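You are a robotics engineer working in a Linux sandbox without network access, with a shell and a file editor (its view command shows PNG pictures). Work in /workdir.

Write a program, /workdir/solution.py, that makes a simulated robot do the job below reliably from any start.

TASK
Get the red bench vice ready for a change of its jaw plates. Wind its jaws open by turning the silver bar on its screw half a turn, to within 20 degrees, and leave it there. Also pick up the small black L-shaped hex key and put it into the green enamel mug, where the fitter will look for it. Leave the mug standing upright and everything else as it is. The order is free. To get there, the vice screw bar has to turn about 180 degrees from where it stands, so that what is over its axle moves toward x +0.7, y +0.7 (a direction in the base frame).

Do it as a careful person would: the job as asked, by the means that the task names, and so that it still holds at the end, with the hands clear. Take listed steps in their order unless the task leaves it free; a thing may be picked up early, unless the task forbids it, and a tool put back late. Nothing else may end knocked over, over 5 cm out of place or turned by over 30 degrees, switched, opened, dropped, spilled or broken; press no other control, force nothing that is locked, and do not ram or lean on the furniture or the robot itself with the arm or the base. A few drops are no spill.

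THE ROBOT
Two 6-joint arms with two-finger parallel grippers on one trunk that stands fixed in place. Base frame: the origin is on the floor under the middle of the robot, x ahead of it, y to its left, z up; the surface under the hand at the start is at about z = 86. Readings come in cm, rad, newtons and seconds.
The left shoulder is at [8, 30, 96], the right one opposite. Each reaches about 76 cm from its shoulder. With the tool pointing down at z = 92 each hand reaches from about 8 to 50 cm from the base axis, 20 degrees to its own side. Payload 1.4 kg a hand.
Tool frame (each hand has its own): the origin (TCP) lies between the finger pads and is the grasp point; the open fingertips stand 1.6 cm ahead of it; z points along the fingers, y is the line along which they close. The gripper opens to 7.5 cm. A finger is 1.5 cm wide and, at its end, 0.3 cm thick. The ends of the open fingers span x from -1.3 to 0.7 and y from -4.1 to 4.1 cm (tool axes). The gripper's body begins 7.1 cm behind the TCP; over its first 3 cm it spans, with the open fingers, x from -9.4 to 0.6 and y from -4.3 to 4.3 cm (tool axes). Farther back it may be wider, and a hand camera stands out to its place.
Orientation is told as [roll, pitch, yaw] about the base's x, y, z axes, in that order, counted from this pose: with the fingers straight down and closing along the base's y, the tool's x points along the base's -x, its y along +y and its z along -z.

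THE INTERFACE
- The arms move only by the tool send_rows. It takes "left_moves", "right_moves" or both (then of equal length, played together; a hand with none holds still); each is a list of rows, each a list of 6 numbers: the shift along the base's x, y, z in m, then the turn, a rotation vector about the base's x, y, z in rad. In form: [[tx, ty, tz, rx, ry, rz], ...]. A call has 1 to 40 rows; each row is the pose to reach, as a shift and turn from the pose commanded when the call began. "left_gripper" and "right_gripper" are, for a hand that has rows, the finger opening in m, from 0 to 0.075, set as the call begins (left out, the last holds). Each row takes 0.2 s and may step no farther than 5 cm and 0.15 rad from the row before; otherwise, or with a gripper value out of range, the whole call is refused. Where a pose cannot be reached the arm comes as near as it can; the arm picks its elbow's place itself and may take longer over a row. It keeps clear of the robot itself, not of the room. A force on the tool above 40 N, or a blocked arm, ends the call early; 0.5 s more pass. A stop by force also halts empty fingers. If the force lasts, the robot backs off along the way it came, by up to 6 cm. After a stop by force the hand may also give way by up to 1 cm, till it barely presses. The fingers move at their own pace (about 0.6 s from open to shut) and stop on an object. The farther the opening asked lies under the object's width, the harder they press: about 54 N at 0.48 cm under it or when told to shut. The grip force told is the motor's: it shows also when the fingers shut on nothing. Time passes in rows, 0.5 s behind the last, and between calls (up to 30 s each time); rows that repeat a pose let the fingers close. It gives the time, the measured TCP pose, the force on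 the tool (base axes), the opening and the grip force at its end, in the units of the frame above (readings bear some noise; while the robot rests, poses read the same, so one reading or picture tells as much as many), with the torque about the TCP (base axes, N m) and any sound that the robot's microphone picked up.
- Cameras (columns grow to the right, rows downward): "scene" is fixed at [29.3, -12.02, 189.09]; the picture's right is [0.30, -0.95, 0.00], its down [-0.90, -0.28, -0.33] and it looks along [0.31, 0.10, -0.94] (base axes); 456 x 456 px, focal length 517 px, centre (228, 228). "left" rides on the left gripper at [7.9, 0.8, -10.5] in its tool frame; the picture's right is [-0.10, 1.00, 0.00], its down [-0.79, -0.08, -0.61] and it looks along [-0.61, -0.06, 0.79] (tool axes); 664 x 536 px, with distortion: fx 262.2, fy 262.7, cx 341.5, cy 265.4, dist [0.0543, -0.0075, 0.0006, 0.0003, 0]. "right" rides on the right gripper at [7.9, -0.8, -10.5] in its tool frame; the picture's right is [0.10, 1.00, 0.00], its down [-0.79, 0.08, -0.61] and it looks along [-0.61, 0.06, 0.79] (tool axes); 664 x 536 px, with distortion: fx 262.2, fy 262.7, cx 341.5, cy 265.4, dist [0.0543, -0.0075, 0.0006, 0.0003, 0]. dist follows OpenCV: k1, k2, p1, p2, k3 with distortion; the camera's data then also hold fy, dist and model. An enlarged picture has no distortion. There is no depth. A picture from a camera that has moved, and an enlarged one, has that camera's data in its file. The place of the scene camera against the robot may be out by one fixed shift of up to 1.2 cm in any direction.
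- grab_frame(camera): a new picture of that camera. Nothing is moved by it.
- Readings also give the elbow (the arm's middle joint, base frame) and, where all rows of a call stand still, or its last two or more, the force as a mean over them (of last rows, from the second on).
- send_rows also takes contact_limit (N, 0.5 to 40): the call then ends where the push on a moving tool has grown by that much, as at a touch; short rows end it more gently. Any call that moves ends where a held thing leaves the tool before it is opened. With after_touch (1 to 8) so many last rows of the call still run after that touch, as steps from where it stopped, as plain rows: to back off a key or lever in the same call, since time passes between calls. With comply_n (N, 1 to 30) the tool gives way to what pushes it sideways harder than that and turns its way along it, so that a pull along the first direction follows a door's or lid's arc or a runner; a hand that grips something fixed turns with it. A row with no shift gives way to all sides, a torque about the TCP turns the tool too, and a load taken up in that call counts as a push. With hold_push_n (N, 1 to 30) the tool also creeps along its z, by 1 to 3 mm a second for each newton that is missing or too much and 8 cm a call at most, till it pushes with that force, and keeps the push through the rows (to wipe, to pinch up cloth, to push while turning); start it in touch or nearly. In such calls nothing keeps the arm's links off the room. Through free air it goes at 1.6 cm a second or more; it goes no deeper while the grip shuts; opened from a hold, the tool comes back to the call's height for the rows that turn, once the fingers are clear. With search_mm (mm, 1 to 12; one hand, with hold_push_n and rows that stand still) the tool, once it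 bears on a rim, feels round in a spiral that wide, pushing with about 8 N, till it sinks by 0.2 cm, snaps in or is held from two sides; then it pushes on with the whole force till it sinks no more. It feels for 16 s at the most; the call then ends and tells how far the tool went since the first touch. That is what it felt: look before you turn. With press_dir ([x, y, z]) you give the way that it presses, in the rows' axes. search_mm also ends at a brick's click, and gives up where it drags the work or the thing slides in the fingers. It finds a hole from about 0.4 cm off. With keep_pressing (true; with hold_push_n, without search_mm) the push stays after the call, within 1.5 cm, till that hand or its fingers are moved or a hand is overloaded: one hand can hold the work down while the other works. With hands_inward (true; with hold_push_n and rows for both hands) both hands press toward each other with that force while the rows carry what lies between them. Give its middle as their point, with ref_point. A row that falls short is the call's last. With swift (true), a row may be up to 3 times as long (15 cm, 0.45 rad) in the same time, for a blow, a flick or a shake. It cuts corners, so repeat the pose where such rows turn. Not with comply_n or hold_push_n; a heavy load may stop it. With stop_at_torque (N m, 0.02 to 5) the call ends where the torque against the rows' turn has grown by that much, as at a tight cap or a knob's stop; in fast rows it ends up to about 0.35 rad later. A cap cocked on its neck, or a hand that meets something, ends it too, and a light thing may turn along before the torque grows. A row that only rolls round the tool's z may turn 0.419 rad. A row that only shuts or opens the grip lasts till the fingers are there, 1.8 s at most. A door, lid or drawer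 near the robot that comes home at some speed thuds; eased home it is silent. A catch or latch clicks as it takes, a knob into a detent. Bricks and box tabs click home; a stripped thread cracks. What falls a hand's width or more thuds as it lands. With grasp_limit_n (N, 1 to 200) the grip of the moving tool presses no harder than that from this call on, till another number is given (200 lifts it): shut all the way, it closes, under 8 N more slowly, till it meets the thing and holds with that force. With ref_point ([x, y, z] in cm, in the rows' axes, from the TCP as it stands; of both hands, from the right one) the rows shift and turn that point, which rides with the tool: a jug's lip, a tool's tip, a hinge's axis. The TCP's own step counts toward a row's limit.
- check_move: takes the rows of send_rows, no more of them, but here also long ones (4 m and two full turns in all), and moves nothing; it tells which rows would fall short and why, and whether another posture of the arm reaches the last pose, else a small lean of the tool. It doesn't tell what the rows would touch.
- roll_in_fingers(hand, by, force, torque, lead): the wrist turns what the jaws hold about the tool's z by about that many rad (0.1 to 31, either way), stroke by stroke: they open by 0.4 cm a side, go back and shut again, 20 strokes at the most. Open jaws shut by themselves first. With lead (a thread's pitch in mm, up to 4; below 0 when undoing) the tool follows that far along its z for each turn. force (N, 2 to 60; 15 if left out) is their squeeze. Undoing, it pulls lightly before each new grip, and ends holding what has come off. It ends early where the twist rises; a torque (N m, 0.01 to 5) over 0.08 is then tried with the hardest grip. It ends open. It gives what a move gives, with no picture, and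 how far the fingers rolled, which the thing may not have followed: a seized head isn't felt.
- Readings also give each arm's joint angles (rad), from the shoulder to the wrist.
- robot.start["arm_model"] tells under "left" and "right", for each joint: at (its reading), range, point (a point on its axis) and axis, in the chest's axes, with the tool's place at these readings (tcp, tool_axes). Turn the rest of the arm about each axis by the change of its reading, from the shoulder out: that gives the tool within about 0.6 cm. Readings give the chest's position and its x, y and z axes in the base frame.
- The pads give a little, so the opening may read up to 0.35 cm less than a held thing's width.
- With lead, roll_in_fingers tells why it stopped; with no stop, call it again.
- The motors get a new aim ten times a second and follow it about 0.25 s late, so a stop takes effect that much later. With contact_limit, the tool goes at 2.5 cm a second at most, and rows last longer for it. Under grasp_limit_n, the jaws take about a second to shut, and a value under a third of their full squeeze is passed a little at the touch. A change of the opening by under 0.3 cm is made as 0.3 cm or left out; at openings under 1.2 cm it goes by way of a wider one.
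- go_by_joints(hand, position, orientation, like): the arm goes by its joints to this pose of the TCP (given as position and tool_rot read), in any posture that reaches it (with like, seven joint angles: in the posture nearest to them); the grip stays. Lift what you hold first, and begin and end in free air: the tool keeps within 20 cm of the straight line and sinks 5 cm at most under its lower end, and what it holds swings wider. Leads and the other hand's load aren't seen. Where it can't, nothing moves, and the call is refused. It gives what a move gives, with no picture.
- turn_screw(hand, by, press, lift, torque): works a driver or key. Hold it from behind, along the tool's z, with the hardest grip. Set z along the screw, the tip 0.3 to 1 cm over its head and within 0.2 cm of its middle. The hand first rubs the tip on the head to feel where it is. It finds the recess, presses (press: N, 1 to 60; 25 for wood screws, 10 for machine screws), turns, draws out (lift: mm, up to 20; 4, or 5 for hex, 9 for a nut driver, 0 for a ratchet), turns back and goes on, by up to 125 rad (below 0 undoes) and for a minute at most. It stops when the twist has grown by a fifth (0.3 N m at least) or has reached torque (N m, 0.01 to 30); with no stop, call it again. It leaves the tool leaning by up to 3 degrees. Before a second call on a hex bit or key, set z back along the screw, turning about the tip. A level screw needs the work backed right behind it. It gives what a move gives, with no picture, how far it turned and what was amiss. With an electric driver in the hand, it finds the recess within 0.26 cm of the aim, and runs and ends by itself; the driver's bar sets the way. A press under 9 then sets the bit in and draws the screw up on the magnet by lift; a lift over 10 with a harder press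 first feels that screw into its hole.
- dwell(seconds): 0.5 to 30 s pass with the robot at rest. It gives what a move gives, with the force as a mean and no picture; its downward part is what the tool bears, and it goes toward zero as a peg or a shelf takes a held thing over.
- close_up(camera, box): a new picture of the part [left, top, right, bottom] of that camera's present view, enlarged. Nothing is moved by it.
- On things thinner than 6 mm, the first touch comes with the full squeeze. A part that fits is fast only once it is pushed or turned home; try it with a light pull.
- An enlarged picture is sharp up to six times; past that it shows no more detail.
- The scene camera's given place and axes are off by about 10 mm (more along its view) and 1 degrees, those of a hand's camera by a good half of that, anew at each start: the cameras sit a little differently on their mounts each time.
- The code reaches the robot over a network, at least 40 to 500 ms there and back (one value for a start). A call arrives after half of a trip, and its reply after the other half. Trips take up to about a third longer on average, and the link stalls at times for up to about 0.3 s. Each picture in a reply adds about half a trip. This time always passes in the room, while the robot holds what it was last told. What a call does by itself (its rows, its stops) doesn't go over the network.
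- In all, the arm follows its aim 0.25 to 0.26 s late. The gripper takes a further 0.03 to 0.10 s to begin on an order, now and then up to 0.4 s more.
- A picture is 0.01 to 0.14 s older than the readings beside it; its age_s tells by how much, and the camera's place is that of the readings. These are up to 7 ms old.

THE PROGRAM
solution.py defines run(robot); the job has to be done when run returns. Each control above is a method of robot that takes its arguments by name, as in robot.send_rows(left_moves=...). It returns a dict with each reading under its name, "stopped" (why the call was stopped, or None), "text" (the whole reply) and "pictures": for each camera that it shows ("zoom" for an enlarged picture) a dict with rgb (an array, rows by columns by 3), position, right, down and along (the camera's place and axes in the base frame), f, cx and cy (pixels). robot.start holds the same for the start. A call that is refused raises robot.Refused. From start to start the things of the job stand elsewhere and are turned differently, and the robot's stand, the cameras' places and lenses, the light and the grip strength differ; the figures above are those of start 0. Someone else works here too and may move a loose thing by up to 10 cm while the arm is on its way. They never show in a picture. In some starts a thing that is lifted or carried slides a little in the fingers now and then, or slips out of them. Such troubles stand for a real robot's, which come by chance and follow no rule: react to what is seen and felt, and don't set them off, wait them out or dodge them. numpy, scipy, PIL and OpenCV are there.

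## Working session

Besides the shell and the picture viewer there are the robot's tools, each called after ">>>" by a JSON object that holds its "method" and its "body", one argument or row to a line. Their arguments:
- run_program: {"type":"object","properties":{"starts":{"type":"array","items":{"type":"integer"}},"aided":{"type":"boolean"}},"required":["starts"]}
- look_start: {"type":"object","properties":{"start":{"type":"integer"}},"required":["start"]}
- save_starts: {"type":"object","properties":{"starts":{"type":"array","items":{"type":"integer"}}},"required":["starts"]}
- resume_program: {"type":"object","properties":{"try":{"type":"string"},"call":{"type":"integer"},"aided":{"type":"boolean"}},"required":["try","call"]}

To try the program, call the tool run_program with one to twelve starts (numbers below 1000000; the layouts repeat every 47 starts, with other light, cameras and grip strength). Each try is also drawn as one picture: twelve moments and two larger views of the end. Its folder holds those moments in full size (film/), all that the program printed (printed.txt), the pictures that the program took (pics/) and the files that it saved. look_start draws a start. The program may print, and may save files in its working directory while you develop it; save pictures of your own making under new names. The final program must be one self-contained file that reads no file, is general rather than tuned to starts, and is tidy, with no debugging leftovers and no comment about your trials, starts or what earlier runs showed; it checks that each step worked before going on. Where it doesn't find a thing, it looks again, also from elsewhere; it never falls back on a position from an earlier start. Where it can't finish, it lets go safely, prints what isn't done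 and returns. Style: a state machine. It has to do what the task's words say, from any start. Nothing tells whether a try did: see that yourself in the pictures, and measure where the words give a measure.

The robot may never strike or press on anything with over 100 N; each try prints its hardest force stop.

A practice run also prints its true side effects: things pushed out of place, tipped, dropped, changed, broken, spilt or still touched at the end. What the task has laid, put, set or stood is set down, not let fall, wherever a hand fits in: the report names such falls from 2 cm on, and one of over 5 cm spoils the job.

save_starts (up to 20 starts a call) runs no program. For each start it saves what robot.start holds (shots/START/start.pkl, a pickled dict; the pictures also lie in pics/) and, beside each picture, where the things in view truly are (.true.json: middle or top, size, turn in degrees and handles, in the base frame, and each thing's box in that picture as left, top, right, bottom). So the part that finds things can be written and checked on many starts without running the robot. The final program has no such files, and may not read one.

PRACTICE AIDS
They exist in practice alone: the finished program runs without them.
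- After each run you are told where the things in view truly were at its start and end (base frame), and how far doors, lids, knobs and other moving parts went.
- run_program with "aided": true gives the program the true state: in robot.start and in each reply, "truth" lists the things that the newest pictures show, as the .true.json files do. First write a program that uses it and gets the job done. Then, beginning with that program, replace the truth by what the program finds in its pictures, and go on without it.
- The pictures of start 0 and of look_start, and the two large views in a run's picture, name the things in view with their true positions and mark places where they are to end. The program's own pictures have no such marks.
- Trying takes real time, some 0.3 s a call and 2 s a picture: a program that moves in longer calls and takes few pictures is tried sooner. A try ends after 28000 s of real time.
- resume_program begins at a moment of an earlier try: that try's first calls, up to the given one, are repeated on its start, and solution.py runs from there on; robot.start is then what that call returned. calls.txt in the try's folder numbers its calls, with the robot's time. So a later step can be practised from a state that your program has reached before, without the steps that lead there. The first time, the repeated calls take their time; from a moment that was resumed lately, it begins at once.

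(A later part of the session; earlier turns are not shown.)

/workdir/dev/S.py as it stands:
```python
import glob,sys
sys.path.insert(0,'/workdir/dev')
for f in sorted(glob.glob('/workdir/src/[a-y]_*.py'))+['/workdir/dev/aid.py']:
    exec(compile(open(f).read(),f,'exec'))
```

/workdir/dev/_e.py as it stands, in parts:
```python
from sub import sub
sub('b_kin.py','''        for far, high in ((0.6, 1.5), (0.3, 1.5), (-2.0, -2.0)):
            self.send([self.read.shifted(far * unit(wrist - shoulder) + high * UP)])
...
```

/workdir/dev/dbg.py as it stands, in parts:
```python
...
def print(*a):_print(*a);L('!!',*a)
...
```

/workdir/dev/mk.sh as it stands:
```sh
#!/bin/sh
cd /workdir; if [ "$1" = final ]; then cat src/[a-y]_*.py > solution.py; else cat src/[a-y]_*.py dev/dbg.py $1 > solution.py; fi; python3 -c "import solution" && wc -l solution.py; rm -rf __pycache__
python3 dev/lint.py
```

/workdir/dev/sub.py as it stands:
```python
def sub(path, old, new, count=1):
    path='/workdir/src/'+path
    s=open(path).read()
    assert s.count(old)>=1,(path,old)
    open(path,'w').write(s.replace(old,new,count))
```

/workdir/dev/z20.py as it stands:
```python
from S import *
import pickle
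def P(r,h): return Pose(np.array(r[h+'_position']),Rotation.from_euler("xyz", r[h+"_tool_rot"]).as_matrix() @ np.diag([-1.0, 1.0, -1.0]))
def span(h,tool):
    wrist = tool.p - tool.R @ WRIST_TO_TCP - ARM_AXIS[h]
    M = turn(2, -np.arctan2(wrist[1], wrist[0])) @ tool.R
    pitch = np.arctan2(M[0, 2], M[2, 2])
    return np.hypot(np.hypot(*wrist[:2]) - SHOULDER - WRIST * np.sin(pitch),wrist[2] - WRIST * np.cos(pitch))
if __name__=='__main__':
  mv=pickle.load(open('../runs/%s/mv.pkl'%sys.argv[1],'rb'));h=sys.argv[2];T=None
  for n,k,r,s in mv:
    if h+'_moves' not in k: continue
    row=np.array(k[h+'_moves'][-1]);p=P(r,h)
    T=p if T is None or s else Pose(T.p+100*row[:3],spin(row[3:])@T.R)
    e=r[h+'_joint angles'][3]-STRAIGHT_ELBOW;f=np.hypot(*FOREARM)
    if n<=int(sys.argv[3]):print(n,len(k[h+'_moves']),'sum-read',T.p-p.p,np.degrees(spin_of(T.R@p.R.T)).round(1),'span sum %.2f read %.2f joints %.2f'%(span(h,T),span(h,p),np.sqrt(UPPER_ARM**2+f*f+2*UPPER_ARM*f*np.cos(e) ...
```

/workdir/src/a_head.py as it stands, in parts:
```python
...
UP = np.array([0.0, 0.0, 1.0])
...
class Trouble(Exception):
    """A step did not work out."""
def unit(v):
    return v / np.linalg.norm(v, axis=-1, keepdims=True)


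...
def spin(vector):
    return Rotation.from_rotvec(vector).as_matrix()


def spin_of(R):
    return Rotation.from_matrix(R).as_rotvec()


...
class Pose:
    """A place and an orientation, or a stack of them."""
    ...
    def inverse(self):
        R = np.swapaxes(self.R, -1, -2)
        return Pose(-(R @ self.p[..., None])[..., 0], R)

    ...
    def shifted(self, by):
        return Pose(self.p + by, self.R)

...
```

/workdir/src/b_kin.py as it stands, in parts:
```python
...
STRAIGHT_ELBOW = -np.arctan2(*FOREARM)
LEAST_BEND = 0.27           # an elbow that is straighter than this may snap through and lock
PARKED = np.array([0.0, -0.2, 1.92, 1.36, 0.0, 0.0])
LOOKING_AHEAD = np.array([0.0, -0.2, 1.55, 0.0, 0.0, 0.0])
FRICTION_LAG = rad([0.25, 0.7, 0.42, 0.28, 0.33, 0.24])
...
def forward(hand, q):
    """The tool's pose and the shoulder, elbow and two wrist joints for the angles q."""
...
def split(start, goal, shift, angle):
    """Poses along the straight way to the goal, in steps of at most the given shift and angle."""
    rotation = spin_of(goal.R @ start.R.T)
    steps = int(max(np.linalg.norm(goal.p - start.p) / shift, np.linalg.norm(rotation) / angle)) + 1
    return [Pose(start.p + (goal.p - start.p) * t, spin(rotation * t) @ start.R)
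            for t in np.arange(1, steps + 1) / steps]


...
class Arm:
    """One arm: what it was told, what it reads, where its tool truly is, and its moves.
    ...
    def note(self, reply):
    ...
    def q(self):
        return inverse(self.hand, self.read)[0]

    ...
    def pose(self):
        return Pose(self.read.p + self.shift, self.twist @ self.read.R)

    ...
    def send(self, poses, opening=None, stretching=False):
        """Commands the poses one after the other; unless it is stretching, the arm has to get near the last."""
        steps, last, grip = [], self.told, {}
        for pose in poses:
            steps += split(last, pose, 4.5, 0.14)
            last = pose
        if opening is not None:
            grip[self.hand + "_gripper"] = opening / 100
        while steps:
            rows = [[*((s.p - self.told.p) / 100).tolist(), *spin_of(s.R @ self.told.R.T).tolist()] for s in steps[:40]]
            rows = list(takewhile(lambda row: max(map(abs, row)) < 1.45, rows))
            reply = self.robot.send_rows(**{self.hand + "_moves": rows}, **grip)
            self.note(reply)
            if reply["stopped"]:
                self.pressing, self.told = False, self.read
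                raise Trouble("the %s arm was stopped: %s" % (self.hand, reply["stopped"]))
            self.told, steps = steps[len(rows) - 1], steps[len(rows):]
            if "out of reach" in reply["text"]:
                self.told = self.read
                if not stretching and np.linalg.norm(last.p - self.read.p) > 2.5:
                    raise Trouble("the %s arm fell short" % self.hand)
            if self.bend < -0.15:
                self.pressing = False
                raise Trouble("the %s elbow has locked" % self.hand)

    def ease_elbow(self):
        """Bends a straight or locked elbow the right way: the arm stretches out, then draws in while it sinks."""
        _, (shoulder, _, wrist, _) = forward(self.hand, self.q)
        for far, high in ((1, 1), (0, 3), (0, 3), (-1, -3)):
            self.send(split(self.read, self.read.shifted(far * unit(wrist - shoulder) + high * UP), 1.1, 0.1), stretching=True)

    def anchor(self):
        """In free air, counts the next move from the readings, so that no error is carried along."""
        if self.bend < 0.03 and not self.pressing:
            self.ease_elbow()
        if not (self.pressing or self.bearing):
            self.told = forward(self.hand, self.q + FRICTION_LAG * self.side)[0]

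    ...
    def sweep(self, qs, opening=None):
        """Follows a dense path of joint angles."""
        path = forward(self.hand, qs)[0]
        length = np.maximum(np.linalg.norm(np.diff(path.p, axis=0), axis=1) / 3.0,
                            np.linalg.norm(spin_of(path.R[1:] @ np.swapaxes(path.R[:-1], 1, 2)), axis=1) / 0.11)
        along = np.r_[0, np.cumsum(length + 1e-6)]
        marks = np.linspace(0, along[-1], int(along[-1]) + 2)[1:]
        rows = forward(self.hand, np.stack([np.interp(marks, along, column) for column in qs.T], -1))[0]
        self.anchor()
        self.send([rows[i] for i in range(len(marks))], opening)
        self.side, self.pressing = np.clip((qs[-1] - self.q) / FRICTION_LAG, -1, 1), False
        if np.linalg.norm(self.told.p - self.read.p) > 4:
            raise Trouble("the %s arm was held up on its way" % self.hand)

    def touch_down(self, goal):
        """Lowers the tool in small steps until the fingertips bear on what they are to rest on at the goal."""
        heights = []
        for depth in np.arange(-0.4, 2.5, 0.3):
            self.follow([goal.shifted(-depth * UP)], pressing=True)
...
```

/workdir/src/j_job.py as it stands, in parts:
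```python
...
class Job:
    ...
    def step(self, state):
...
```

>>> {"method": "resume_program", "body": {
  "try": "040_start145",
  "call": 49
}}

```text
start 145: the program ran to its end; ended at 139 s after 21 calls; force stops 0; side effects: hex key is still touched; picture: runs/042_start145/film.png
truly, at the start (base frame, cm): vice screw bar middle [68.6, 9.2, 90.6], turned to 0.0 degrees (shut 0.0, open 200.0); hex key middle [59.9, -11.7, 87.0], turned -51.0 degrees; mug top [81.1, -20.6, 86.4], turned 86.0 degrees; shop rag middle [61.9, -36.4, 86.3], its own corners [[52.0, -38.5, 86.1], [52.5, -38.9, 86.3], [52.6, -38.6, 86.4], [52.6, -38.0, 86.6]], 27% lying open; hardness sample middle [59.8, -11.7, 86.7], turned -45.0 degrees; drills drawer middle [72.0, -22.5, 73.1], slid to 0.0 (shut 0.0, open 41.6); enamel mug middle [81.2, -19.1, 90.0], turned 86.0 degrees; vice jaw middle [73.9, 3.9, 93.0], slid to 0.0 (shut 0.0, open 8.0); clamps drawer middle [26.0, -68.4, 73.1], slid to 0.0 (shut 0.0, open 41.6)
truly, at the end (base frame, cm): vice screw bar middle [68.6, 9.2, 90.6], turned to 0.0 degrees (shut 0.0, open 200.0); hex key middle [80.3, -22.4, 111.6], turned 56.0 degrees; mug top [81.1, -20.6, 86.4], turned 86.0 degrees; enamel mug middle [81.2, -19.1, 90.0], turned 86.0 degrees; hardened punch middle [93.1, -15.3, 88.5], turned -45.0 degrees; vice jaw middle [73.9, 3.9, 93.0], slid to 0.0 (shut 0.0, open 8.0); hardness sample middle [59.9, -11.8, 86.7], turned -44.0 degrees; shop rag middle [61.9, -36.4, 86.3], its own corners [[52.0, -38.5, 86.1], [52.5, -38.9, 86.3], [52.6, -38.6, 86.4], [52.6, -38.0, 86.6]], 27% lying open; drills drawer middle [72.0, -22.5, 73.1], slid to 0.0 (shut 0.0, open 41.6); safety goggles middle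 [99.6, -55.2, 137.5], turned 45.0 degrees
truly, parts that move: vice screw bar turns from 0 (shut) to 200 (open) degrees: 0 at the start, 0 to 0 on the way, 0 at the end; drills drawer slides from 0 (shut) to 416 (open) mm: 0 at the start, 0 to 0 on the way, 0 at the end; vice jaw slides from 0 (shut) to 80 (open) mm: 0 at the start, 0 to 0 on the way, 0 at the end; clamps drawer slides from 0 (shut) to 416 (open) mm: 0 at the start, 0 to 0 on the way, 0 at the end
bend -0.2431710078601731
  3 bend -0.24 [1.2  0.   0.33] [ 77.18 -22.4  117.77] [] 
[(0.14, 0), (0.28, 0.3), (0.42, 1.5), (0.42, 3)]
  3 bend -0.23 [1.2  0.01 0.29] [ 77.38 -22.41 118.21] [] 
  3 bend -0.07 [1.14 0.17 0.2 ] [ 78.16 -22.34 117.01] ['right hand out of reach, approached as far as the arm can: row 1 (row 1: the arm is stretched; short by 0.6 cm and 0.0 rad)'] 
  4 bend -0.21 [1.19 0.03 0.75] [ 74.08 -23.01 107.73] [] 
 relock
  4 bend -0.06 [1.13 0.18 0.62] [ 75.11 -22.81 108.25] ['right hand out of reach, approached as far as the arm can: row 2 (row 2: the arm is stretched; short by 0.5 cm and 0.0 rad)'] 
  4 bend -0.22 [1.18 0.02 0.32] [ 77.03 -22.57 118.48] [] 
[(0.14, 0.5), (0.28, 2), (0.28, 3)]
  3 bend -0.22 [1.18 0.02 0.29] [ 77.13 -22.57 118.93] [] 
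  3 bend -0.09 [1.15 0.15 0.21] [ 78.07 -22.49 117.18] ['right hand out of reach, approached as far as the arm can: row 1 (row 1: the arm is stretched; short by 0.5 cm and 0.0 rad)'] 
  3 bend -0.22 [1.18 0.02 0.6 ] [ 75.56 -22.77 111.63] [] 
 relock
  4 bend -0.08 [1.14 0.16 0.49] [ 76.49 -22.68 111.27] [] 
  3 bend -0.22 [1.18 0.02 0.3 ] [ 77.13 -22.56 118.55] [] 
[(0.14, 0), (0.28, 2), (0.28, 3)]
  3 bend -0.09 [1.15 0.15 0.21] [ 78.03 -22.54 117.28] [] 
  3 bend -0.09 [1.15 0.15 0.21] [ 78.03 -22.54 117.27] ['right hand out of reach, approached as far as the arm can: row 1 (row 1: the arm is stretched; short by 1.0 cm and 0.0 rad)'] 
  3 bend -0.21 [1.18 0.03 0.62] [ 75.28 -22.92 111.31] [] 
 relock
  4 bend -0.07 [1.12 0.17 0.49] [ 76.38 -22.81 111.52] ['right hand out of reach, approached as far as the arm can: row 2 (row 2: the arm is stretched; short by 0.4 cm and 0.0 rad)'] 
  3 bend -0.22 [1.17 0.02 0.33] [ 76.84 -22.76 118.79] [] 
[(0.14, 1), (0.14, 3)]
  3 bend -0.22 [1.17 0.02 0.3 ] [ 76.91 -22.7  119.33] [] 
  3 bend -0.08 [1.13 0.16 0.21] [ 77.76 -22.59 118.02] ['right hand out of reach, approached as far as the arm can: row 1 (row 1: the arm is stretched; short by 0.5 cm and 0.0 rad)'] 
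  2 bend -0.22 [1.17 0.02 0.45] [ 76.36 -22.74 116.17] [] 
 relock
  4 bend -0.07 [1.13 0.17 0.35] [ 77.26 -22.6  114.61] ['right hand out of reach, approached as far as the arm can: row 2 (row 2: the arm is stretched; short by 0.4 cm and 0.0 rad)'] 
  2 bend -0.22 [1.17 0.02 0.32] [ 76.92 -22.63 118.8 ] []
```

```bash
cd /workdir && cat > dev/exp43.py <<'E'
def run(robot):
    a=Arm(robot,'right');print('bend',a.bend)
    def show(r,n=0):
        a.note(r)
        print('  %d bend %.2f'%(n,a.bend),np.array(r['right_joint angles'])[[1,3,4]],a.read.p,'t',r['t'],[l[:150] for l in r['text'].split('\n') if not l.startswith(('t:','left_','right_','chest'))],r['stopped'] or '')
    def raw(poses,**k):
        rows=[[*((s.p-a.told.p)/100).tolist(),*spin_of(s.R@a.told.R.T).tolist()] for s in poses]
        r=robot.send_rows(right_moves=rows,**k);show(r,len(rows));oor='out of reach' in r['text'];a.told=a.read if oor else poses[-1]
        return oor
    def about(point,axis,angle,pose): return Pose(point,spin(axis*angle))@pose.shifted(-point)
    def geo():
        _,(sh,_,wr,_)=forward('right',a.q);return sh,wr,unit(np.cross(UP,wr-sh)),unit(wr-sh)
    sh,wr,ax,out=geo()
    raw([about(sh,ax,-t,a.told) for t in (.05,.1,.15)])
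    sh,wr,ax,out=geo()
    print(robot.check_move(right_moves=[[*(-out*.1).tolist(),0,0,0]])['text'][:600])
    for d in (10,):
        g=a.read.shifted(-out*d+3*UP);q=inverse('right',g)[0]
        like=[q[0],q[1],0,q[2],q[3],q[4]+np.pi/2,q[5]]
        eul=Rotation.from_matrix(g.R@np.diag([-1.,1,-1])).as_euler('xyz')
        print(g.p,np.array(like))
        try:show(robot.go_by_joints(hand='right',position=g.p.tolist(),orientation=eul.tolist(),like=[float(x) for x in like]))
        except robot.Refused as e:print(e)
        a.told=a.read
        raw([a.told]*2)
E
dev/mk.sh dev/exp43.py
```

```text
2151 solution.py
long lines 29
```

>>> {"method": "resume_program", "body": {
  "try": "040_start145",
  "call": 49
}}

```text
start 145: the program ran to its end; ended at 119 s after 4 calls; force stops 0; side effects: hex key is still touched; picture: runs/043_start145/film.png
truly, at the start (base frame, cm): vice screw bar middle [68.6, 9.2, 90.6], turned to 0.0 degrees (shut 0.0, open 200.0); hex key middle [59.9, -11.7, 87.0], turned -51.0 degrees; mug top [81.1, -20.6, 86.4], turned 86.0 degrees; shop rag middle [61.9, -36.4, 86.3], its own corners [[52.0, -38.5, 86.1], [52.5, -38.9, 86.3], [52.6, -38.6, 86.4], [52.6, -38.0, 86.6]], 27% lying open; hardness sample middle [59.8, -11.7, 86.7], turned -45.0 degrees; drills drawer middle [72.0, -22.5, 73.1], slid to 0.0 (shut 0.0, open 41.6); enamel mug middle [81.2, -19.1, 90.0], turned 86.0 degrees; vice jaw middle [73.9, 3.9, 93.0], slid to 0.0 (shut 0.0, open 8.0); clamps drawer middle [26.0, -68.4, 73.1], slid to 0.0 (shut 0.0, open 41.6)
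truly, at the end (base frame, cm): vice screw bar middle [68.6, 9.2, 90.6], turned to 0.0 degrees (shut 0.0, open 200.0); hex key middle [80.5, -22.1, 110.0], turned 58.0 degrees; mug top [81.1, -20.6, 86.4], turned 86.0 degrees; enamel mug middle [81.2, -19.1, 90.0], turned 86.0 degrees; hardened punch middle [93.1, -15.3, 88.5], turned -45.0 degrees; vice jaw middle [73.9, 3.9, 93.0], slid to 0.0 (shut 0.0, open 8.0); hardness sample middle [59.9, -11.8, 86.7], turned -44.0 degrees; shop rag middle [61.9, -36.4, 86.3], its own corners [[52.0, -38.5, 86.1], [52.5, -38.9, 86.3], [52.6, -38.6, 86.4], [52.6, -38.0, 86.6]], 27% lying open; drills drawer middle [72.0, -22.5, 73.1], slid to 0.0 (shut 0.0, open 41.6); safety goggles middle [99.6, -55.2, 137.5], turned 45.0 degrees
truly, parts that move: vice screw bar turns from 0 (shut) to 200 (open) degrees: 0 at the start, 0 to 0 on the way, 0 at the end; drills drawer slides from 0 (shut) to 416 (open) mm: 0 at the start, 0 to 0 on the way, 0 at the end; vice jaw slides from 0 (shut) to 80 (open) mm: 0 at the start, 0 to 0 on the way, 0 at the end; clamps drawer slides from 0 (shut) to 416 (open) mm: 0 at the start, 0 to 0 on the way, 0 at the end
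bend -0.2431710078601731
  3 bend -0.24 [1.2  0.   0.33] [ 77.18 -22.4  117.77] t 116.1 ["right joints allow a turn about the tool's z of: [1.222, -0.873]"] 
every row is in reach
[ 68.43 -23.57 116.08] [ 0.13  0.44  0.    1.43 -0.34  1.85  0.72]
  0 bend -0.23 [1.2  0.01 0.33] [ 77.23 -22.41 117.45] t 117.5 [] 
  2 bend -0.23 [1.2  0.01 0.33] [ 77.28 -22.32 117.35] t 119.0 ["right joints allow a turn about the tool's z of: [0.0, -0.175]", 'stops so far: 1', 'stopped in row 2 (right hand): the arm was blocked; the commanded pose is now the measured one'] stopped in row 2 (right hand): the arm was blocked; the commanded pose is now the measured one
```

```bash
cd /workdir && cat > dev/exp44.py <<'E'
def run(robot):
    a=Arm(robot,'right');print('bend',a.bend)
    def raw(poses,**k):
        rows=[[*((s.p-a.told.p)/100).tolist(),*spin_of(s.R@a.told.R.T).tolist()] for s in poses]
        r=robot.send_rows(right_moves=rows,**k);a.note(r);oor='out of reach' in r['text'];a.told=a.read if oor else poses[-1]
        print('  %d bend %.2f'%(len(rows),a.bend),a.read.p,[l[55:150] for l in r['text'].split('\n') if 'reach' in l],r['stopped'] or '')
        return oor
    def about(point,axis,angle,pose): return Pose(point,spin(axis*angle))@pose.shifted(-point)
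    def geo():
        _,(sh,_,wr,_)=forward('right',a.q);return sh,wr,unit(np.cross(UP,wr-sh)),unit(wr-sh)
    sh,wr,ax,out=geo()
    raw([about(sh,ax,-t,a.told) for t in (.05,.1,.15)])
    for plan,sw in (([(0,-.25),(.07,-.25),(.14,-.25),(.28,.1),(.35,1),(.35,3)],0),([(.14,-1),(.28,-1),(.42,.5),(.42,3)],0),([(.42,0),(.42,1),(.42,3)],1)):
        print(plan)
        sh,wr,ax,out=geo()
        for i in range(6):
            if raw([a.told.shifted(out*t) for t in (2,2,2)]):break
        sh,wr,ax,out=geo()
        raw([about(wr,ax,t,a.told).shifted(-out*d) for t,d in plan],**({'swift':True} if sw else {}))
        print(' relock')
        sh,wr,ax,out=geo()
        raw([a.told.shifted(out*t) for t in (2,4,4,4)])
        sh,wr,ax,out=geo()
        raw([about(wr,ax,-t,a.told).shifted(-out*d/2) for t,d in plan],**({'swift':True} if sw else {}))
E
dev/mk.sh dev/exp44.py
```

```text
2150 solution.py
long lines 29
```

>>> {"method": "resume_program", "body": {
  "try": "040_start145",
  "call": 49
}}

```text
start 145: the program ran to its end; ended at 130 s after 13 calls; force stops 0; side effects: hex key is still touched; picture: runs/044_start145/film.png
truly, at the start (base frame, cm): vice screw bar middle [68.6, 9.2, 90.6], turned to 0.0 degrees (shut 0.0, open 200.0); hex key middle [59.9, -11.7, 87.0], turned -51.0 degrees; mug top [81.1, -20.6, 86.4], turned 86.0 degrees; shop rag middle [61.9, -36.4, 86.3], its own corners [[52.0, -38.5, 86.1], [52.5, -38.9, 86.3], [52.6, -38.6, 86.4], [52.6, -38.0, 86.6]], 27% lying open; hardness sample middle [59.8, -11.7, 86.7], turned -45.0 degrees; drills drawer middle [72.0, -22.5, 73.1], slid to 0.0 (shut 0.0, open 41.6); enamel mug middle [81.2, -19.1, 90.0], turned 86.0 degrees; vice jaw middle [73.9, 3.9, 93.0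], slid to 0.0 (shut 0.0, open 8.0); clamps drawer middle [26.0, -68.4, 73.1], slid to 0.0 (shut 0.0, open 41.6)
truly, at the end (base frame, cm): vice screw bar middle [68.6, 9.2, 90.6], turned to 0.0 degrees (shut 0.0, open 200.0); hex key middle [80.9, -22.5, 111.3], turned 55.0 degrees; mug top [81.1, -20.6, 86.4], turned 86.0 degrees; enamel mug middle [81.2, -19.1, 90.0], turned 86.0 degrees; hardened punch middle [93.1, -15.3, 88.5], turned -45.0 degrees; vice jaw middle [73.9, 3.9, 93.0], slid to 0.0 (shut 0.0, open 8.0); hardness sample middle [59.9, -11.8, 86.7], turned -44.0 degrees; shop rag middle [61.9, -36.4, 86.3], its own corners [[52.0, -38.5, 86.1], [52.5, -38.9, 86.3], [52.6, -38.6, 86.4], [52.6, -38.0, 86.6]], 27% lying open; drills drawer middle [72.0, -22.5, 73.1], slid to 0.0 (shut 0.0, open 41.6); safety goggles middle [99.6, -55.2, 137.5], turned 45.0 degrees
truly, parts that move: vice screw bar turns from 0 (shut) to 200 (open) degrees: 0 at the start, 0 to 0 on the way, 0 at the end; drills drawer slides from 0 (shut) to 416 (open) mm: 0 at the start, 0 to 0 on the way, 0 at the end; vice jaw slides from 0 (shut) to 80 (open) mm: 0 at the start, 0 to 0 on the way, 0 at the end; clamps drawer slides from 0 (shut) to 416 (open) mm: 0 at the start, 0 to 0 on the way, 0 at the end
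bend -0.2431710078601731
  3 bend -0.24 [ 77.15 -22.43 117.87] [] 
[(0, -0.25), (0.07, -0.25), (0.14, -0.25), (0.28, 0.1), (0.35, 1), (0.35, 3)]
  3 bend -0.11 [ 78.05 -22.37 117.02] ['an: row 1 (row 1: the arm is stretched; short by 0.6 cm and 0.0 rad)'] 
  6 bend 0.72 [ 73.12 -22.98 109.23] [] 
 relock
  4 bend 0.08 [ 75.66 -22.87 110.84] ['an: row 2 (row 2: the arm is stretched; short by 0.9 cm and 0.0 rad)'] 
  6 bend -0.19 [ 78.13 -22.77 113.86] [] 
[(0.14, -1), (0.28, -1), (0.42, 0.5), (0.42, 3)]
  3 bend -0.17 [ 77.64 -22.65 118.44] ['an: row 1 (row 1: the arm is stretched; short by 0.5 cm and 0.0 rad)'] 
  4 bend -0.06 [ 77.81 -22.72 117.08] ['an: row 1 (row 1: the arm is stretched; short by 1.9 cm and 0.087 rad)'] 
 relock
  4 bend -0.06 [ 77.83 -22.71 116.96] ['an: row 1 (row 1: the arm is stretched; short by 2.0 cm and 0.0 rad)'] 
  4 bend -0.06 [ 77.9  -22.82 117.9 ] ['an: row 1 (row 1: the arm is stretched; short by 2.4 cm and 0.087 rad)'] 
[(0.42, 0), (0.42, 1), (0.42, 3)]
  3 bend -0.06 [ 77.9  -22.72 117.84] ['an: row 1 (row 1: the arm is stretched; short by 1.9 cm and 0.0 rad)'] 
  3 bend -0.21 [ 74.03 -23.17 108.26] [] 
 relock
  4 bend -0.07 [ 75.26 -23.14 107.79] ['an: row 2 (row 2: the arm is stretched; short by 0.7 cm and 0.0 rad)'] 
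  3 bend -0.21 [ 77.47 -22.74 118.53] []
```

```bash
cd /workdir/dev && python3 - <<'E'
from sub import sub
sub('b_kin.py','''            if self.bend < -0.15:
''','''            if self.bend < -0.15 and not stretching:
''')
sub('b_kin.py','''        """Bends a straight or locked elbow the right way: the arm stretches out, then draws in while it sinks."""
        _, (shoulder, _, wrist, _) = forward(self.hand, self.q)
        for far, high in ((1, 1), (0, 3), (0, 3), (-1, -3)):
            self.send(split(self.read, self.read.shifted(far * unit(wrist - shoulder) + high * UP), 1.1, 0.1), stretching=True)
''','''        """Bends a straight or locked elbow the right way: the arm rises and stretches, then nods while it draws in."""
        rise, stretch = [(-0.05, 0), (-0.1, 0), (-0.15, 0)], [(0, 2), (0, 4), (0, 6), (0, 8)]
        nod = [(0, 0.25), (0.07, 0.25), (0.14, 0.25), (0.28, -0.1), (0.35, -1), (0.35, -3)]
        for joint, moves in ((0, rise), (2, stretch), (2, nod)):
            joints = forward(self.hand, self.q)[1]
            out, start = unit(joints[2] - joints[0]), self.told.shifted(-joints[joint])
            axis = unit(np.cross(UP, out))
            poses = [Pose(joints[joint] + far * out, spin(angle * axis)) @ start for angle, far in moves]
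            self.send(poses, stretching=True)
''')
sub('b_kin.py','''        if self.bend < 0.03 and not self.pressing:''','''        if self.bend < 0.08 and not self.pressing:''')
sub('b_kin.py','''LEAST_BEND = 0.27           # an elbow that is straighter than this may snap through and lock
''','''LEAST_BEND = 0.27           # an elbow that is straighter than this may snap through and lock
TRAVEL_BEND = 0.45          # the same for long moves, which end less exactly
''')
sub('b_kin.py','''        """Follows a dense path of joint angles."""
        path = forward(self.hand, qs)[0]
''','''        """Follows a dense path of joint angles; the elbow stays well bent until a last, short step."""
        more = np.maximum(STRAIGHT_ELBOW + TRAVEL_BEND - qs[:, 2], 0)
        goal, qs = qs[-1], qs + np.outer(more, [0, -0.5, 1, -0.5, 0, 0])
        path = forward(self.hand, qs)[0]
''')
sub('b_kin.py','''            raise Trouble("the %s arm was held up on its way" % self.hand)
''','''            raise Trouble("the %s arm was held up on its way" % self.hand)
        if more[-1] > 0.03:
            self.anchor()
            self.send([forward(self.hand, goal)[0]] * 2)
            self.side = np.clip((goal - self.q) / FRICTION_LAG, -1, 1)
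''')
E
cat > exp45.py <<'E'
def run(robot):
    a=Arm(robot,'right');print('bend',a.bend,a.read.p)
    for i in range(4):
        a.ease_elbow();print('eased',a.bend,a.read.p)
        j=forward('right',a.q)[1];out=unit(j[2]-j[0]);ax=unit(np.cross(UP,out))
        a.send([a.told.shifted(out*t) for t in (2,4,6)],stretching=True)
        j=forward('right',a.q)[1]
        a.send([Pose(j[2]+f*out,spin(-t*ax)@spin(UP*t*.4))@a.told.shifted(-j[2]) for t,f in [(0, 0.25), (0.07, 0.25), (0.14, 0.25), (0.28, -0.1), (0.35, -1), (0.35, -1.5)]],stretching=True)
        a.send([Pose(j[0],spin(t*ax))@a.told.shifted(-j[0]) for t in (.07,.14)],stretching=True)
        print('relocked',a.bend,a.read.p)
E
cd .. && dev/mk.sh dev/exp45.py
```

```text
2148 solution.py
long lines 28
```

>>> {"method": "resume_program", "body": {
  "try": "040_start145",
  "call": 49
}}

```text
start 145: the program ran to its end; ended at 147 s after 24 calls; force stops 0; side effects: hex key is still touched; picture: runs/045_start145/film.png
truly, at the start (base frame, cm): vice screw bar middle [68.6, 9.2, 90.6], turned to 0.0 degrees (shut 0.0, open 200.0); hex key middle [59.9, -11.7, 87.0], turned -51.0 degrees; mug top [81.1, -20.6, 86.4], turned 86.0 degrees; shop rag middle [61.9, -36.4, 86.3], its own corners [[52.0, -38.5, 86.1], [52.5, -38.9, 86.3], [52.6, -38.6, 86.4], [52.6, -38.0, 86.6]], 27% lying open; hardness sample middle [59.8, -11.7, 86.7], turned -45.0 degrees; drills drawer middle [72.0, -22.5, 73.1], slid to 0.0 (shut 0.0, open 41.6); enamel mug middle [81.2, -19.1, 90.0], turned 86.0 degrees; vice jaw middle [73.9, 3.9, 93.0], slid to 0.0 (shut 0.0, open 8.0); clamps drawer middle [26.0, -68.4, 73.1], slid to 0.0 (shut 0.0, open 41.6)
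truly, at the end (base frame, cm): vice screw bar middle [68.6, 9.2, 90.6], turned to 0.0 degrees (shut 0.0, open 200.0); hex key middle [78.8, -12.4, 103.6], turned 87.0 degrees; mug top [81.1, -20.6, 86.4], turned 85.0 degrees; enamel mug middle [81.2, -19.1, 90.0], turned 85.0 degrees; vice jaw middle [73.9, 3.9, 93.0], slid to 0.0 (shut 0.0, open 8.0); hardened punch middle [93.1, -15.3, 88.5], turned -45.0 degrees; hardness sample middle [59.9, -11.8, 86.7], turned -44.0 degrees; shop rag middle [61.9, -36.4, 86.3], its own corners [[52.0, -38.5, 86.1], [52.5, -38.9, 86.3], [52.6, -38.6, 86.4], [52.6, -38.0, 86.6]], 27% lying open; drills drawer middle [72.0, -22.5, 73.1], slid to 0.0 (shut 0.0, open 41.6)
truly, parts that move: vice screw bar turns from 0 (shut) to 200 (open) degrees: 0 at the start, 0 to 0 on the way, 0 at the end; drills drawer slides from 0 (shut) to 416 (open) mm: 0 at the start, 0 to 0 on the way, 0 at the end; vice jaw slides from 0 (shut) to 80 (open) mm: 0 at the start, 0 to 0 on the way, 0 at the end; clamps drawer slides from 0 (shut) to 416 (open) mm: 0 at the start, 0 to 0 on the way, 0 at the end
bend -0.2431710078601731 [ 79.55 -22.03 108.22]
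eased 0.7158289921398269 [ 72.79 -23.14 110.1 ]
relocked 0.5188289921398269 [ 78.13 -19.72 108.88]
eased 0.6658289921398269 [ 73.04 -20.06 108.79]
relocked 0.09682899213982693 [ 77.32 -19.44 103.11]
eased 0.04982899213982689 [ 75.08 -19.71 111.04]
relocked -0.2381710078601731 [ 77.5  -16.14 110.94]
eased 0.7038289921398269 [ 71.5  -16.95 110.36]
relocked -0.2351710078601731 [ 76.72 -13.18 111.12]
```

```bash
cd /workdir/dev && python3 - <<'E'
from sub import sub
sub('b_kin.py','''    def ease_elbow(self):
        """Bends a straight or locked elbow the right way: the arm rises and stretches, then nods while it draws in."""
''','''    def ease_elbow(self, beyond):
        """Bends a straight or locked elbow the right way.

        The arm rises and stretches; then, aiming so far beyond its reach, the hand nods, and draws in.
        """
''')
sub('b_kin.py','''[(0, 0.25), (0.07, 0.25), (0.14, 0.25), (0.28, -0.1)''','''[(0, beyond), (0.07, beyond), (0.14, beyond), (0.28, -0.1)''')
sub('b_kin.py','''        if self.bend < 0.08 and not self.pressing:
            self.ease_elbow()
''','''        for beyond in (0.25, 0.05, 0.15):
            if self.bend < 0.08 and not self.pressing:
                self.ease_elbow(beyond)
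''')
E
cd .. && dev/mk.sh
```

```text
2142 solution.py
long lines 28
```

>>> {"method": "run_program", "body": {
  "starts": [145,130]
}}

```text
start 145: the program ran to its end; ended at 230 s after 111 calls; force stops 0; side effects: none; picture: runs/046_start145/film.png
truly, at the start (base frame, cm): vice screw bar middle [68.6, 9.2, 90.6], turned to 0.0 degrees (shut 0.0, open 200.0); hex key middle [59.9, -11.7, 87.0], turned -51.0 degrees; mug top [81.1, -20.6, 86.4], turned 86.0 degrees; shop rag middle [61.9, -36.4, 86.3], its own corners [[52.0, -38.5, 86.1], [52.5, -38.9, 86.3], [52.6, -38.6, 86.4], [52.6, -38.0, 86.6]], 27% lying open; hardness sample middle [59.8, -11.7, 86.7], turned -45.0 degrees; drills drawer middle [72.0, -22.5, 73.1], slid to 0.0 (shut 0.0, open 41.6); enamel mug middle [81.2, -19.1, 90.0], turned 86.0 degrees; vice jaw middle [73.9, 3.9, 93.0], slid to 0.0 (shut 0.0, open 8.0); clamps drawer middle [26.0, -68.4, 73.1], slid to 0.0 (shut 0.0, open 41.6)
truly, at the end (base frame, cm): vice screw bar middle [68.4, 9.4, 90.6], turned to 177.0 degrees (shut 0.0, open 200.0); hex key middle [80.4, -19.1, 90.5], turned -17.0 degrees; mug top [81.0, -20.6, 86.4], turned 86.0 degrees; swarf-coated parallel middle [27.2, -52.7, 87.2], turned -139.0 degrees; swarf-coated parallel middle [32.2, -57.6, 87.2], turned -131.0 degrees; shop rag middle [61.9, -36.4, 86.3], its own corners [[52.0, -38.5, 86.1], [52.5, -38.9, 86.3], [52.6, -38.6, 86.4], [52.6, -38.0, 86.6]], 27% lying open; hardness sample middle [59.8, -11.8, 86.7], turned -45.0 degrees
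truly, parts that move: vice screw bar turns from 0 (shut) to 200 (open) degrees: 0 at the start, 0 to 177 on the way, 177 at the end; drills drawer slides from 0 (shut) to 416 (open) mm: 0 at the start, 0 to 0 on the way, 0 at the end; vice jaw slides from 0 (shut) to 80 (open) mm: 0 at the start, 0 to 2.9 on the way, 2.9 at the end; clamps drawer slides from 0 (shut) to 416 (open) mm: 0 at the start, 0 to 0 on the way, 0 at the end
Done: the key is in the mug and the bar has turned 176 degrees.

start 130: the program ran to its end; ended at 302 s after 197 calls; force stops 0; side effects: none; picture: runs/046_start130/film.png
truly, at the start (base frame, cm): vice screw bar middle [50.0, -13.0, 90.6], turned to 0.0 degrees (shut 0.0, open 200.0); hex key middle [62.2, 4.0, 87.0], turned 84.0 degrees; mug top [48.7, 12.6, 86.4], turned -19.0 degrees; hardened punch middle [41.3, 30.0, 88.5], turned 90.0 degrees; enamel mug middle [50.1, 12.1, 90.0], turned -19.0 degrees; vice jaw middle [50.0, -5.5, 93.0], slid to 0.0 (shut 0.0, open 8.0); hardness sample middle [62.3, 4.0, 86.7], turned 90.0 degrees; drills drawer middle [70.0, 11.8, 73.1], slid to 0.0 (shut 0.0, open 41.6)
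truly, at the end (base frame, cm): vice screw bar middle [50.0, -13.3, 90.6], turned to 189.9 degrees (shut 0.0, open 200.0); hex key middle [47.6, 12.8, 90.5], turned 52.0 degrees; mug top [48.7, 12.6, 86.4], turned -19.0 degrees; hardened punch middle [41.3, 30.0, 88.5], turned 90.0 degrees; enamel mug middle [50.1, 12.1, 90.0], turned -19.0 degrees; vice jaw middle [50.0, -5.9, 93.0], slid to 0.32 (shut 0.0, open 8.0)
truly, parts that move: vice screw bar turns from 0 (shut) to 200 (open) degrees: 0 at the start, 0 to 189.9 on the way, 189.9 at the end; vice jaw slides from 0 (shut) to 80 (open) mm: 0 at the start, 0 to 3.2 on the way, 3.2 at the end; drills drawer slides from 0 (shut) to 416 (open) mm: 0 at the start, 0 to 0 on the way, 0 at the end
GRASP_KEY: the key is not where it was seen before
Done: the key is in the mug and the bar has turned 183 degrees.
```

```bash
cd /workdir && cat runs/046_start130/log.txt | cut -c1-150 | tail -75; cd dev; python3 z20.py 046_start145 right 70 | awk '{print $1,$NF}' | tr '\n' ' '
```

```text
   findkey 22 2 0.81 [67.51 13.49 86.27] yaw 108
APPROACH_KEY t99 call 72
   fit 23 sight q [0.83] sh [0.92] s 0.80 d [-0.05  0.    0.1 ] [-0.2 -0.3 -0.2] prior 0.4
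   fit 24 adjust_disc q [0.97] sh [0.63] s 0.76 d [-0.06  0.05 -0.  ] [-0.2  0.4  0. ] prior 0.4
   drag left [65.11 12.91 87.74] [-5.07  5.45  0.  ] cost 4.7
   arm l shift [0.   0.   0.05] twist [ 1.2 -6.1  0.2] scene [-0.77  0.4   0.  ] w 0.00 cpu 9
DRAG_KEY t122 call 77
   fit 25 sight q [0.84] sh [0.93] s 0.81 d [-0.05  0.    0.02] [-0.2 -0.1  0. ] prior 0.3
   fit 26 sight q [0.75] sh [0.74] s 0.64 d [ 0.04 -0.   -0.02] [-0.2 -0.   0.3] prior 0.4
   fit 27 sight q [0.66] sh [0.77] s 0.58 d [ 0.1  -0.01 -0.01] [-0.4 -0.2  0.7] prior 0.3
   arm l shift [-0.08  0.01  0.44] twist [ 2.  -5.9 -0.9] scene [-0.77  0.4   0.  ] w 0.00 cpu 1
SURVEY t141 call 95
   inmug 28 0.33 [47.48 12.75 86.  ]
   findkey 29 5 0.31 [62.29  6.84 88.14] yaw -1
   findkey 30 15 0.75 [61.77 17.69 86.27] yaw 119
   findkey 31 2 0.80 [61.85 18.02 86.27] yaw 115
APPROACH_KEY t144 call 103
   fit 32 sight q [0.85 0.92] sh [1. 1.] s 0.88 d [0.3  0.27 0.05] [ 0.2  0.7 -1.8] prior 1.0
   fit 33 adjust_disc q [0.93] sh [1.] s 0.93 d [-0.21  0.05 -0.  ] [-0.2  0.3  0. ] prior 0.4
   grasp left at [-1.2  0.  -0. ] leg in tool [ 0.71  0.   -0.71] y.z -0.00 open 2.2 bite 0.25 cost 3.0
   arm l shift [0.   0.   0.39] twist [ 1.9 -6.5  0.9] scene [-0.4   0.67  0.  ] w 2.18 cpu 3
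GRASP_KEY t161 call 109
   fit 34 sight q [0.87 0.89] sh [1.   0.73] s 0.82 d [ 0.02 -0.12  0.19] [-0.4 -1.   1.1] prior 0.5
   fit 35 sight q [0.87 0.89] sh [1.   0.89] s 0.85 d [-0.14 -0.34  0.06] [ 0.3  0.5 -0.3] prior 0.4
   fit 36 sight q [0.71 0.93] sh [0.96 0.65] s 0.71 d [ 0.13 -0.17 -0.06] [-0.   0.5 -1.5] prior 0.4
   fit 37 find_held_key q [0.74] sh [0.7] s 0.62 d [-0.11 -0.    0.1 ] [-0.6  2.5 -0.3] prior 0.4
   fit 38 find_held_key q [0.76] sh [0.81] s 0.68 d [-0.17 -0.03  0.27] [-1.4 11.2 -0.2] prior 0.6
   arm l shift [-0.02  0.63  0.07] twist [ 2.1 -6.4  1.6] scene [-0.4   0.67  0.  ] w 0.48 cpu 2
CARRY_KEY t180 call 127
   placing lift 0.4 cost 0.5
   fit 39 sight q [0.83 0.  ] sh [1. 0.] s 0.52 d [ 0.4   0.23 -0.2 ] [ 0.1 -0.9  0.2] prior 1.0
   fit 40 find_held_key q [0.79] sh [0.8] s 0.70 d [-0.13 -0.03 -0.08] [1.2 0.5 0. ] prior 0.4
   fit 41 find_held_key q [0.78] sh [0.83] s 0.71 d [-0.22 -0.03 -0.06] [2.1 1.  0.2] prior 0.6
   arm l shift [0.   0.   0.27] twist [ 2.  -5.5  1.3] scene [0.02 0.28 0.  ] w 0.48 cpu 1
INSERT_KEY t190 call 133
   placing lift 0.4 cost 0.4
   fit 42 sight q [0.76 0.  ] sh [0.95 0.  ] s 0.42 d [ 1.03  1.27 -1.06] [ 5.4 -1.6  0.5] prior 1.0
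   fit 43 find_held_key q [0.71] sh [0.77] s 0.62 d [0.13 0.   0.11] [ 0.9 -3.9  0.5] prior 0.4
   fit 44 find_held_key q [0.7] sh [0.79] s 0.63 d [0.16 0.01 0.1 ] [ 0.9 -4.5 -0.1] prior 0.6
   arm l shift [-1.01 -1.16  1.47] twist [-3.4 -3.9  1.1] scene [0.02 0.28 0.  ] w 1.59 cpu 1
SURVEY t212 call 145
   inmug 45 0.74 [48.28 12.66 86.  ]
WATCH_BAR t217 call 150
   fit 46 sight q [0.62 0.51] sh [0.67 1.  ] s 0.49 d [-0.06 -1.16  0.55] [ 2.1  0.4 -2.2] prior 1.0
   bar 47 exp 0 got 2.1 true None
   arm r shift [ 0.    0.   -0.59] twist [-2.1 -0.4  2.2] scene [ 0.01 -0.86  0.  ] w 0.00 cpu 1
AIM_AT_BAR t224 call 153
   fit 48 sight q [0.64 0.42 0.69] sh [0.69 1.   0.94] s 0.56 d [-0.08 -0.24 -0.08] [ 0.6 -0.4 -0.1] prior 1.0
   fit 49 sight q [0.46 0.43 0.55] sh [0.41 1.   0.71] s 0.37 d [-0.15  0.23 -0.29] [ 1.2 -0.2 -0.2] prior 0.5
   arm r shift [ 0.24  0.02 -0.22] twist [-3.8  0.3  2.6] scene [ 0.01 -0.86  0.  ] w 0.00 cpu 2
PUSH_BAR t232 call 158
   arm r shift [ 0.24  0.02 -0.22] twist [-3.8  0.3  2.6] scene [ 0.01 -0.86  0.  ] w 0.00 cpu 0
WATCH_BAR t245 call 166
   fit 50 sight q [0.65 0.59] sh [1. 1.] s 0.64 d [-0.03  0.02  0.39] [-1.5 -0.6  1.1] prior 1.0
   bar 51 exp 40 got 74.9 true None
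   arm r shift [ 0.    0.   -0.61] twist [-2.4  0.9  1.5] scene [-0.26 -0.87  0.  ] w 0.00 cpu 1
AIM_AT_BAR t252 call 170
   fit 52 sight q [0.66 0.32 0.67] sh [1. 1. 1.] s 0.61 d [ 0.02 -0.37 -0.13] [ 0.7 -0.2  0.4] prior 1.0
   fit 53 sight q [0.63 0.75 0.65] sh [0.86 1.   0.72] s 0.57 d [ 0.54  0.32 -0.79] [4.5 0.1 0.7] prior 0.8
   arm r shift [-0.57  0.12  0.32] twist [-7.6  1.1  0.3] scene [-0.26 -0.87  0.  ] w 0.00 cpu 2
PUSH_BAR t260 call 175
   arm r shift [-0.57  0.12  0.32] twist [-7.6  1.1  0.3] scene [-0.26 -0.87  0.  ] w 0.00 cpu 0
WATCH_BAR t277 call 184
   fit 54 sight q [0.53 0.42] sh [0.91 1.  ] s 0.47 d [ 0.89 -0.34  0.15] [-2.8  1.   2.9] prior 1.0
   bar 55 exp 118 got 168.6 true None
   arm r shift [0.   0.   0.17] twist [-4.8  0.3 -2.6] scene [ 1.18 -1.38  0.  ] w 0.00 cpu 1
PUSH_BAR t282 call 187
   arm r shift [ 0.87 -0.39  0.32] twist [-7.6  1.1  0.3] scene [ 1.18 -1.38  0.  ] w 0.00 cpu 0
WATCH_BAR t293 call 193
   fit 56 sight q [0.55 0.42] sh [0.96 1.  ] s 0.47 d [-0.   -0.13  0.36] [-2.5 -0.3  1.7] prior 0.4
   bar 57 exp 178 got 185.1 true None
   arm r shift [ 0.    0.   -0.04] twist [-5.1  1.4 -1.3] scene [ 0.31 -1.13  0.  ] w 0.00 cpu 1
FINISH t298 call 196
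!! Done: the key is in the mug and the bar has turned 183 degrees.
   arm r shift [ 0.    0.   -0.04] twist [-5.1  1.4 -1.3] scene [ 0.31 -1.13  0.  ] w 0.00 cpu 0
8 1.02 9 1.22 10 1.29 13 1.62 14 1.68 21 0.98 22 0.56 25 0.80 28 0.60 31 0.63 34 0.64 37 0.72 38 0.72 39 0.64 40 0.46 43 0.48 44 0.48 49 0.43 50 0.42 53 0.72 54 0.72 55 0.42 56 1.67 
```

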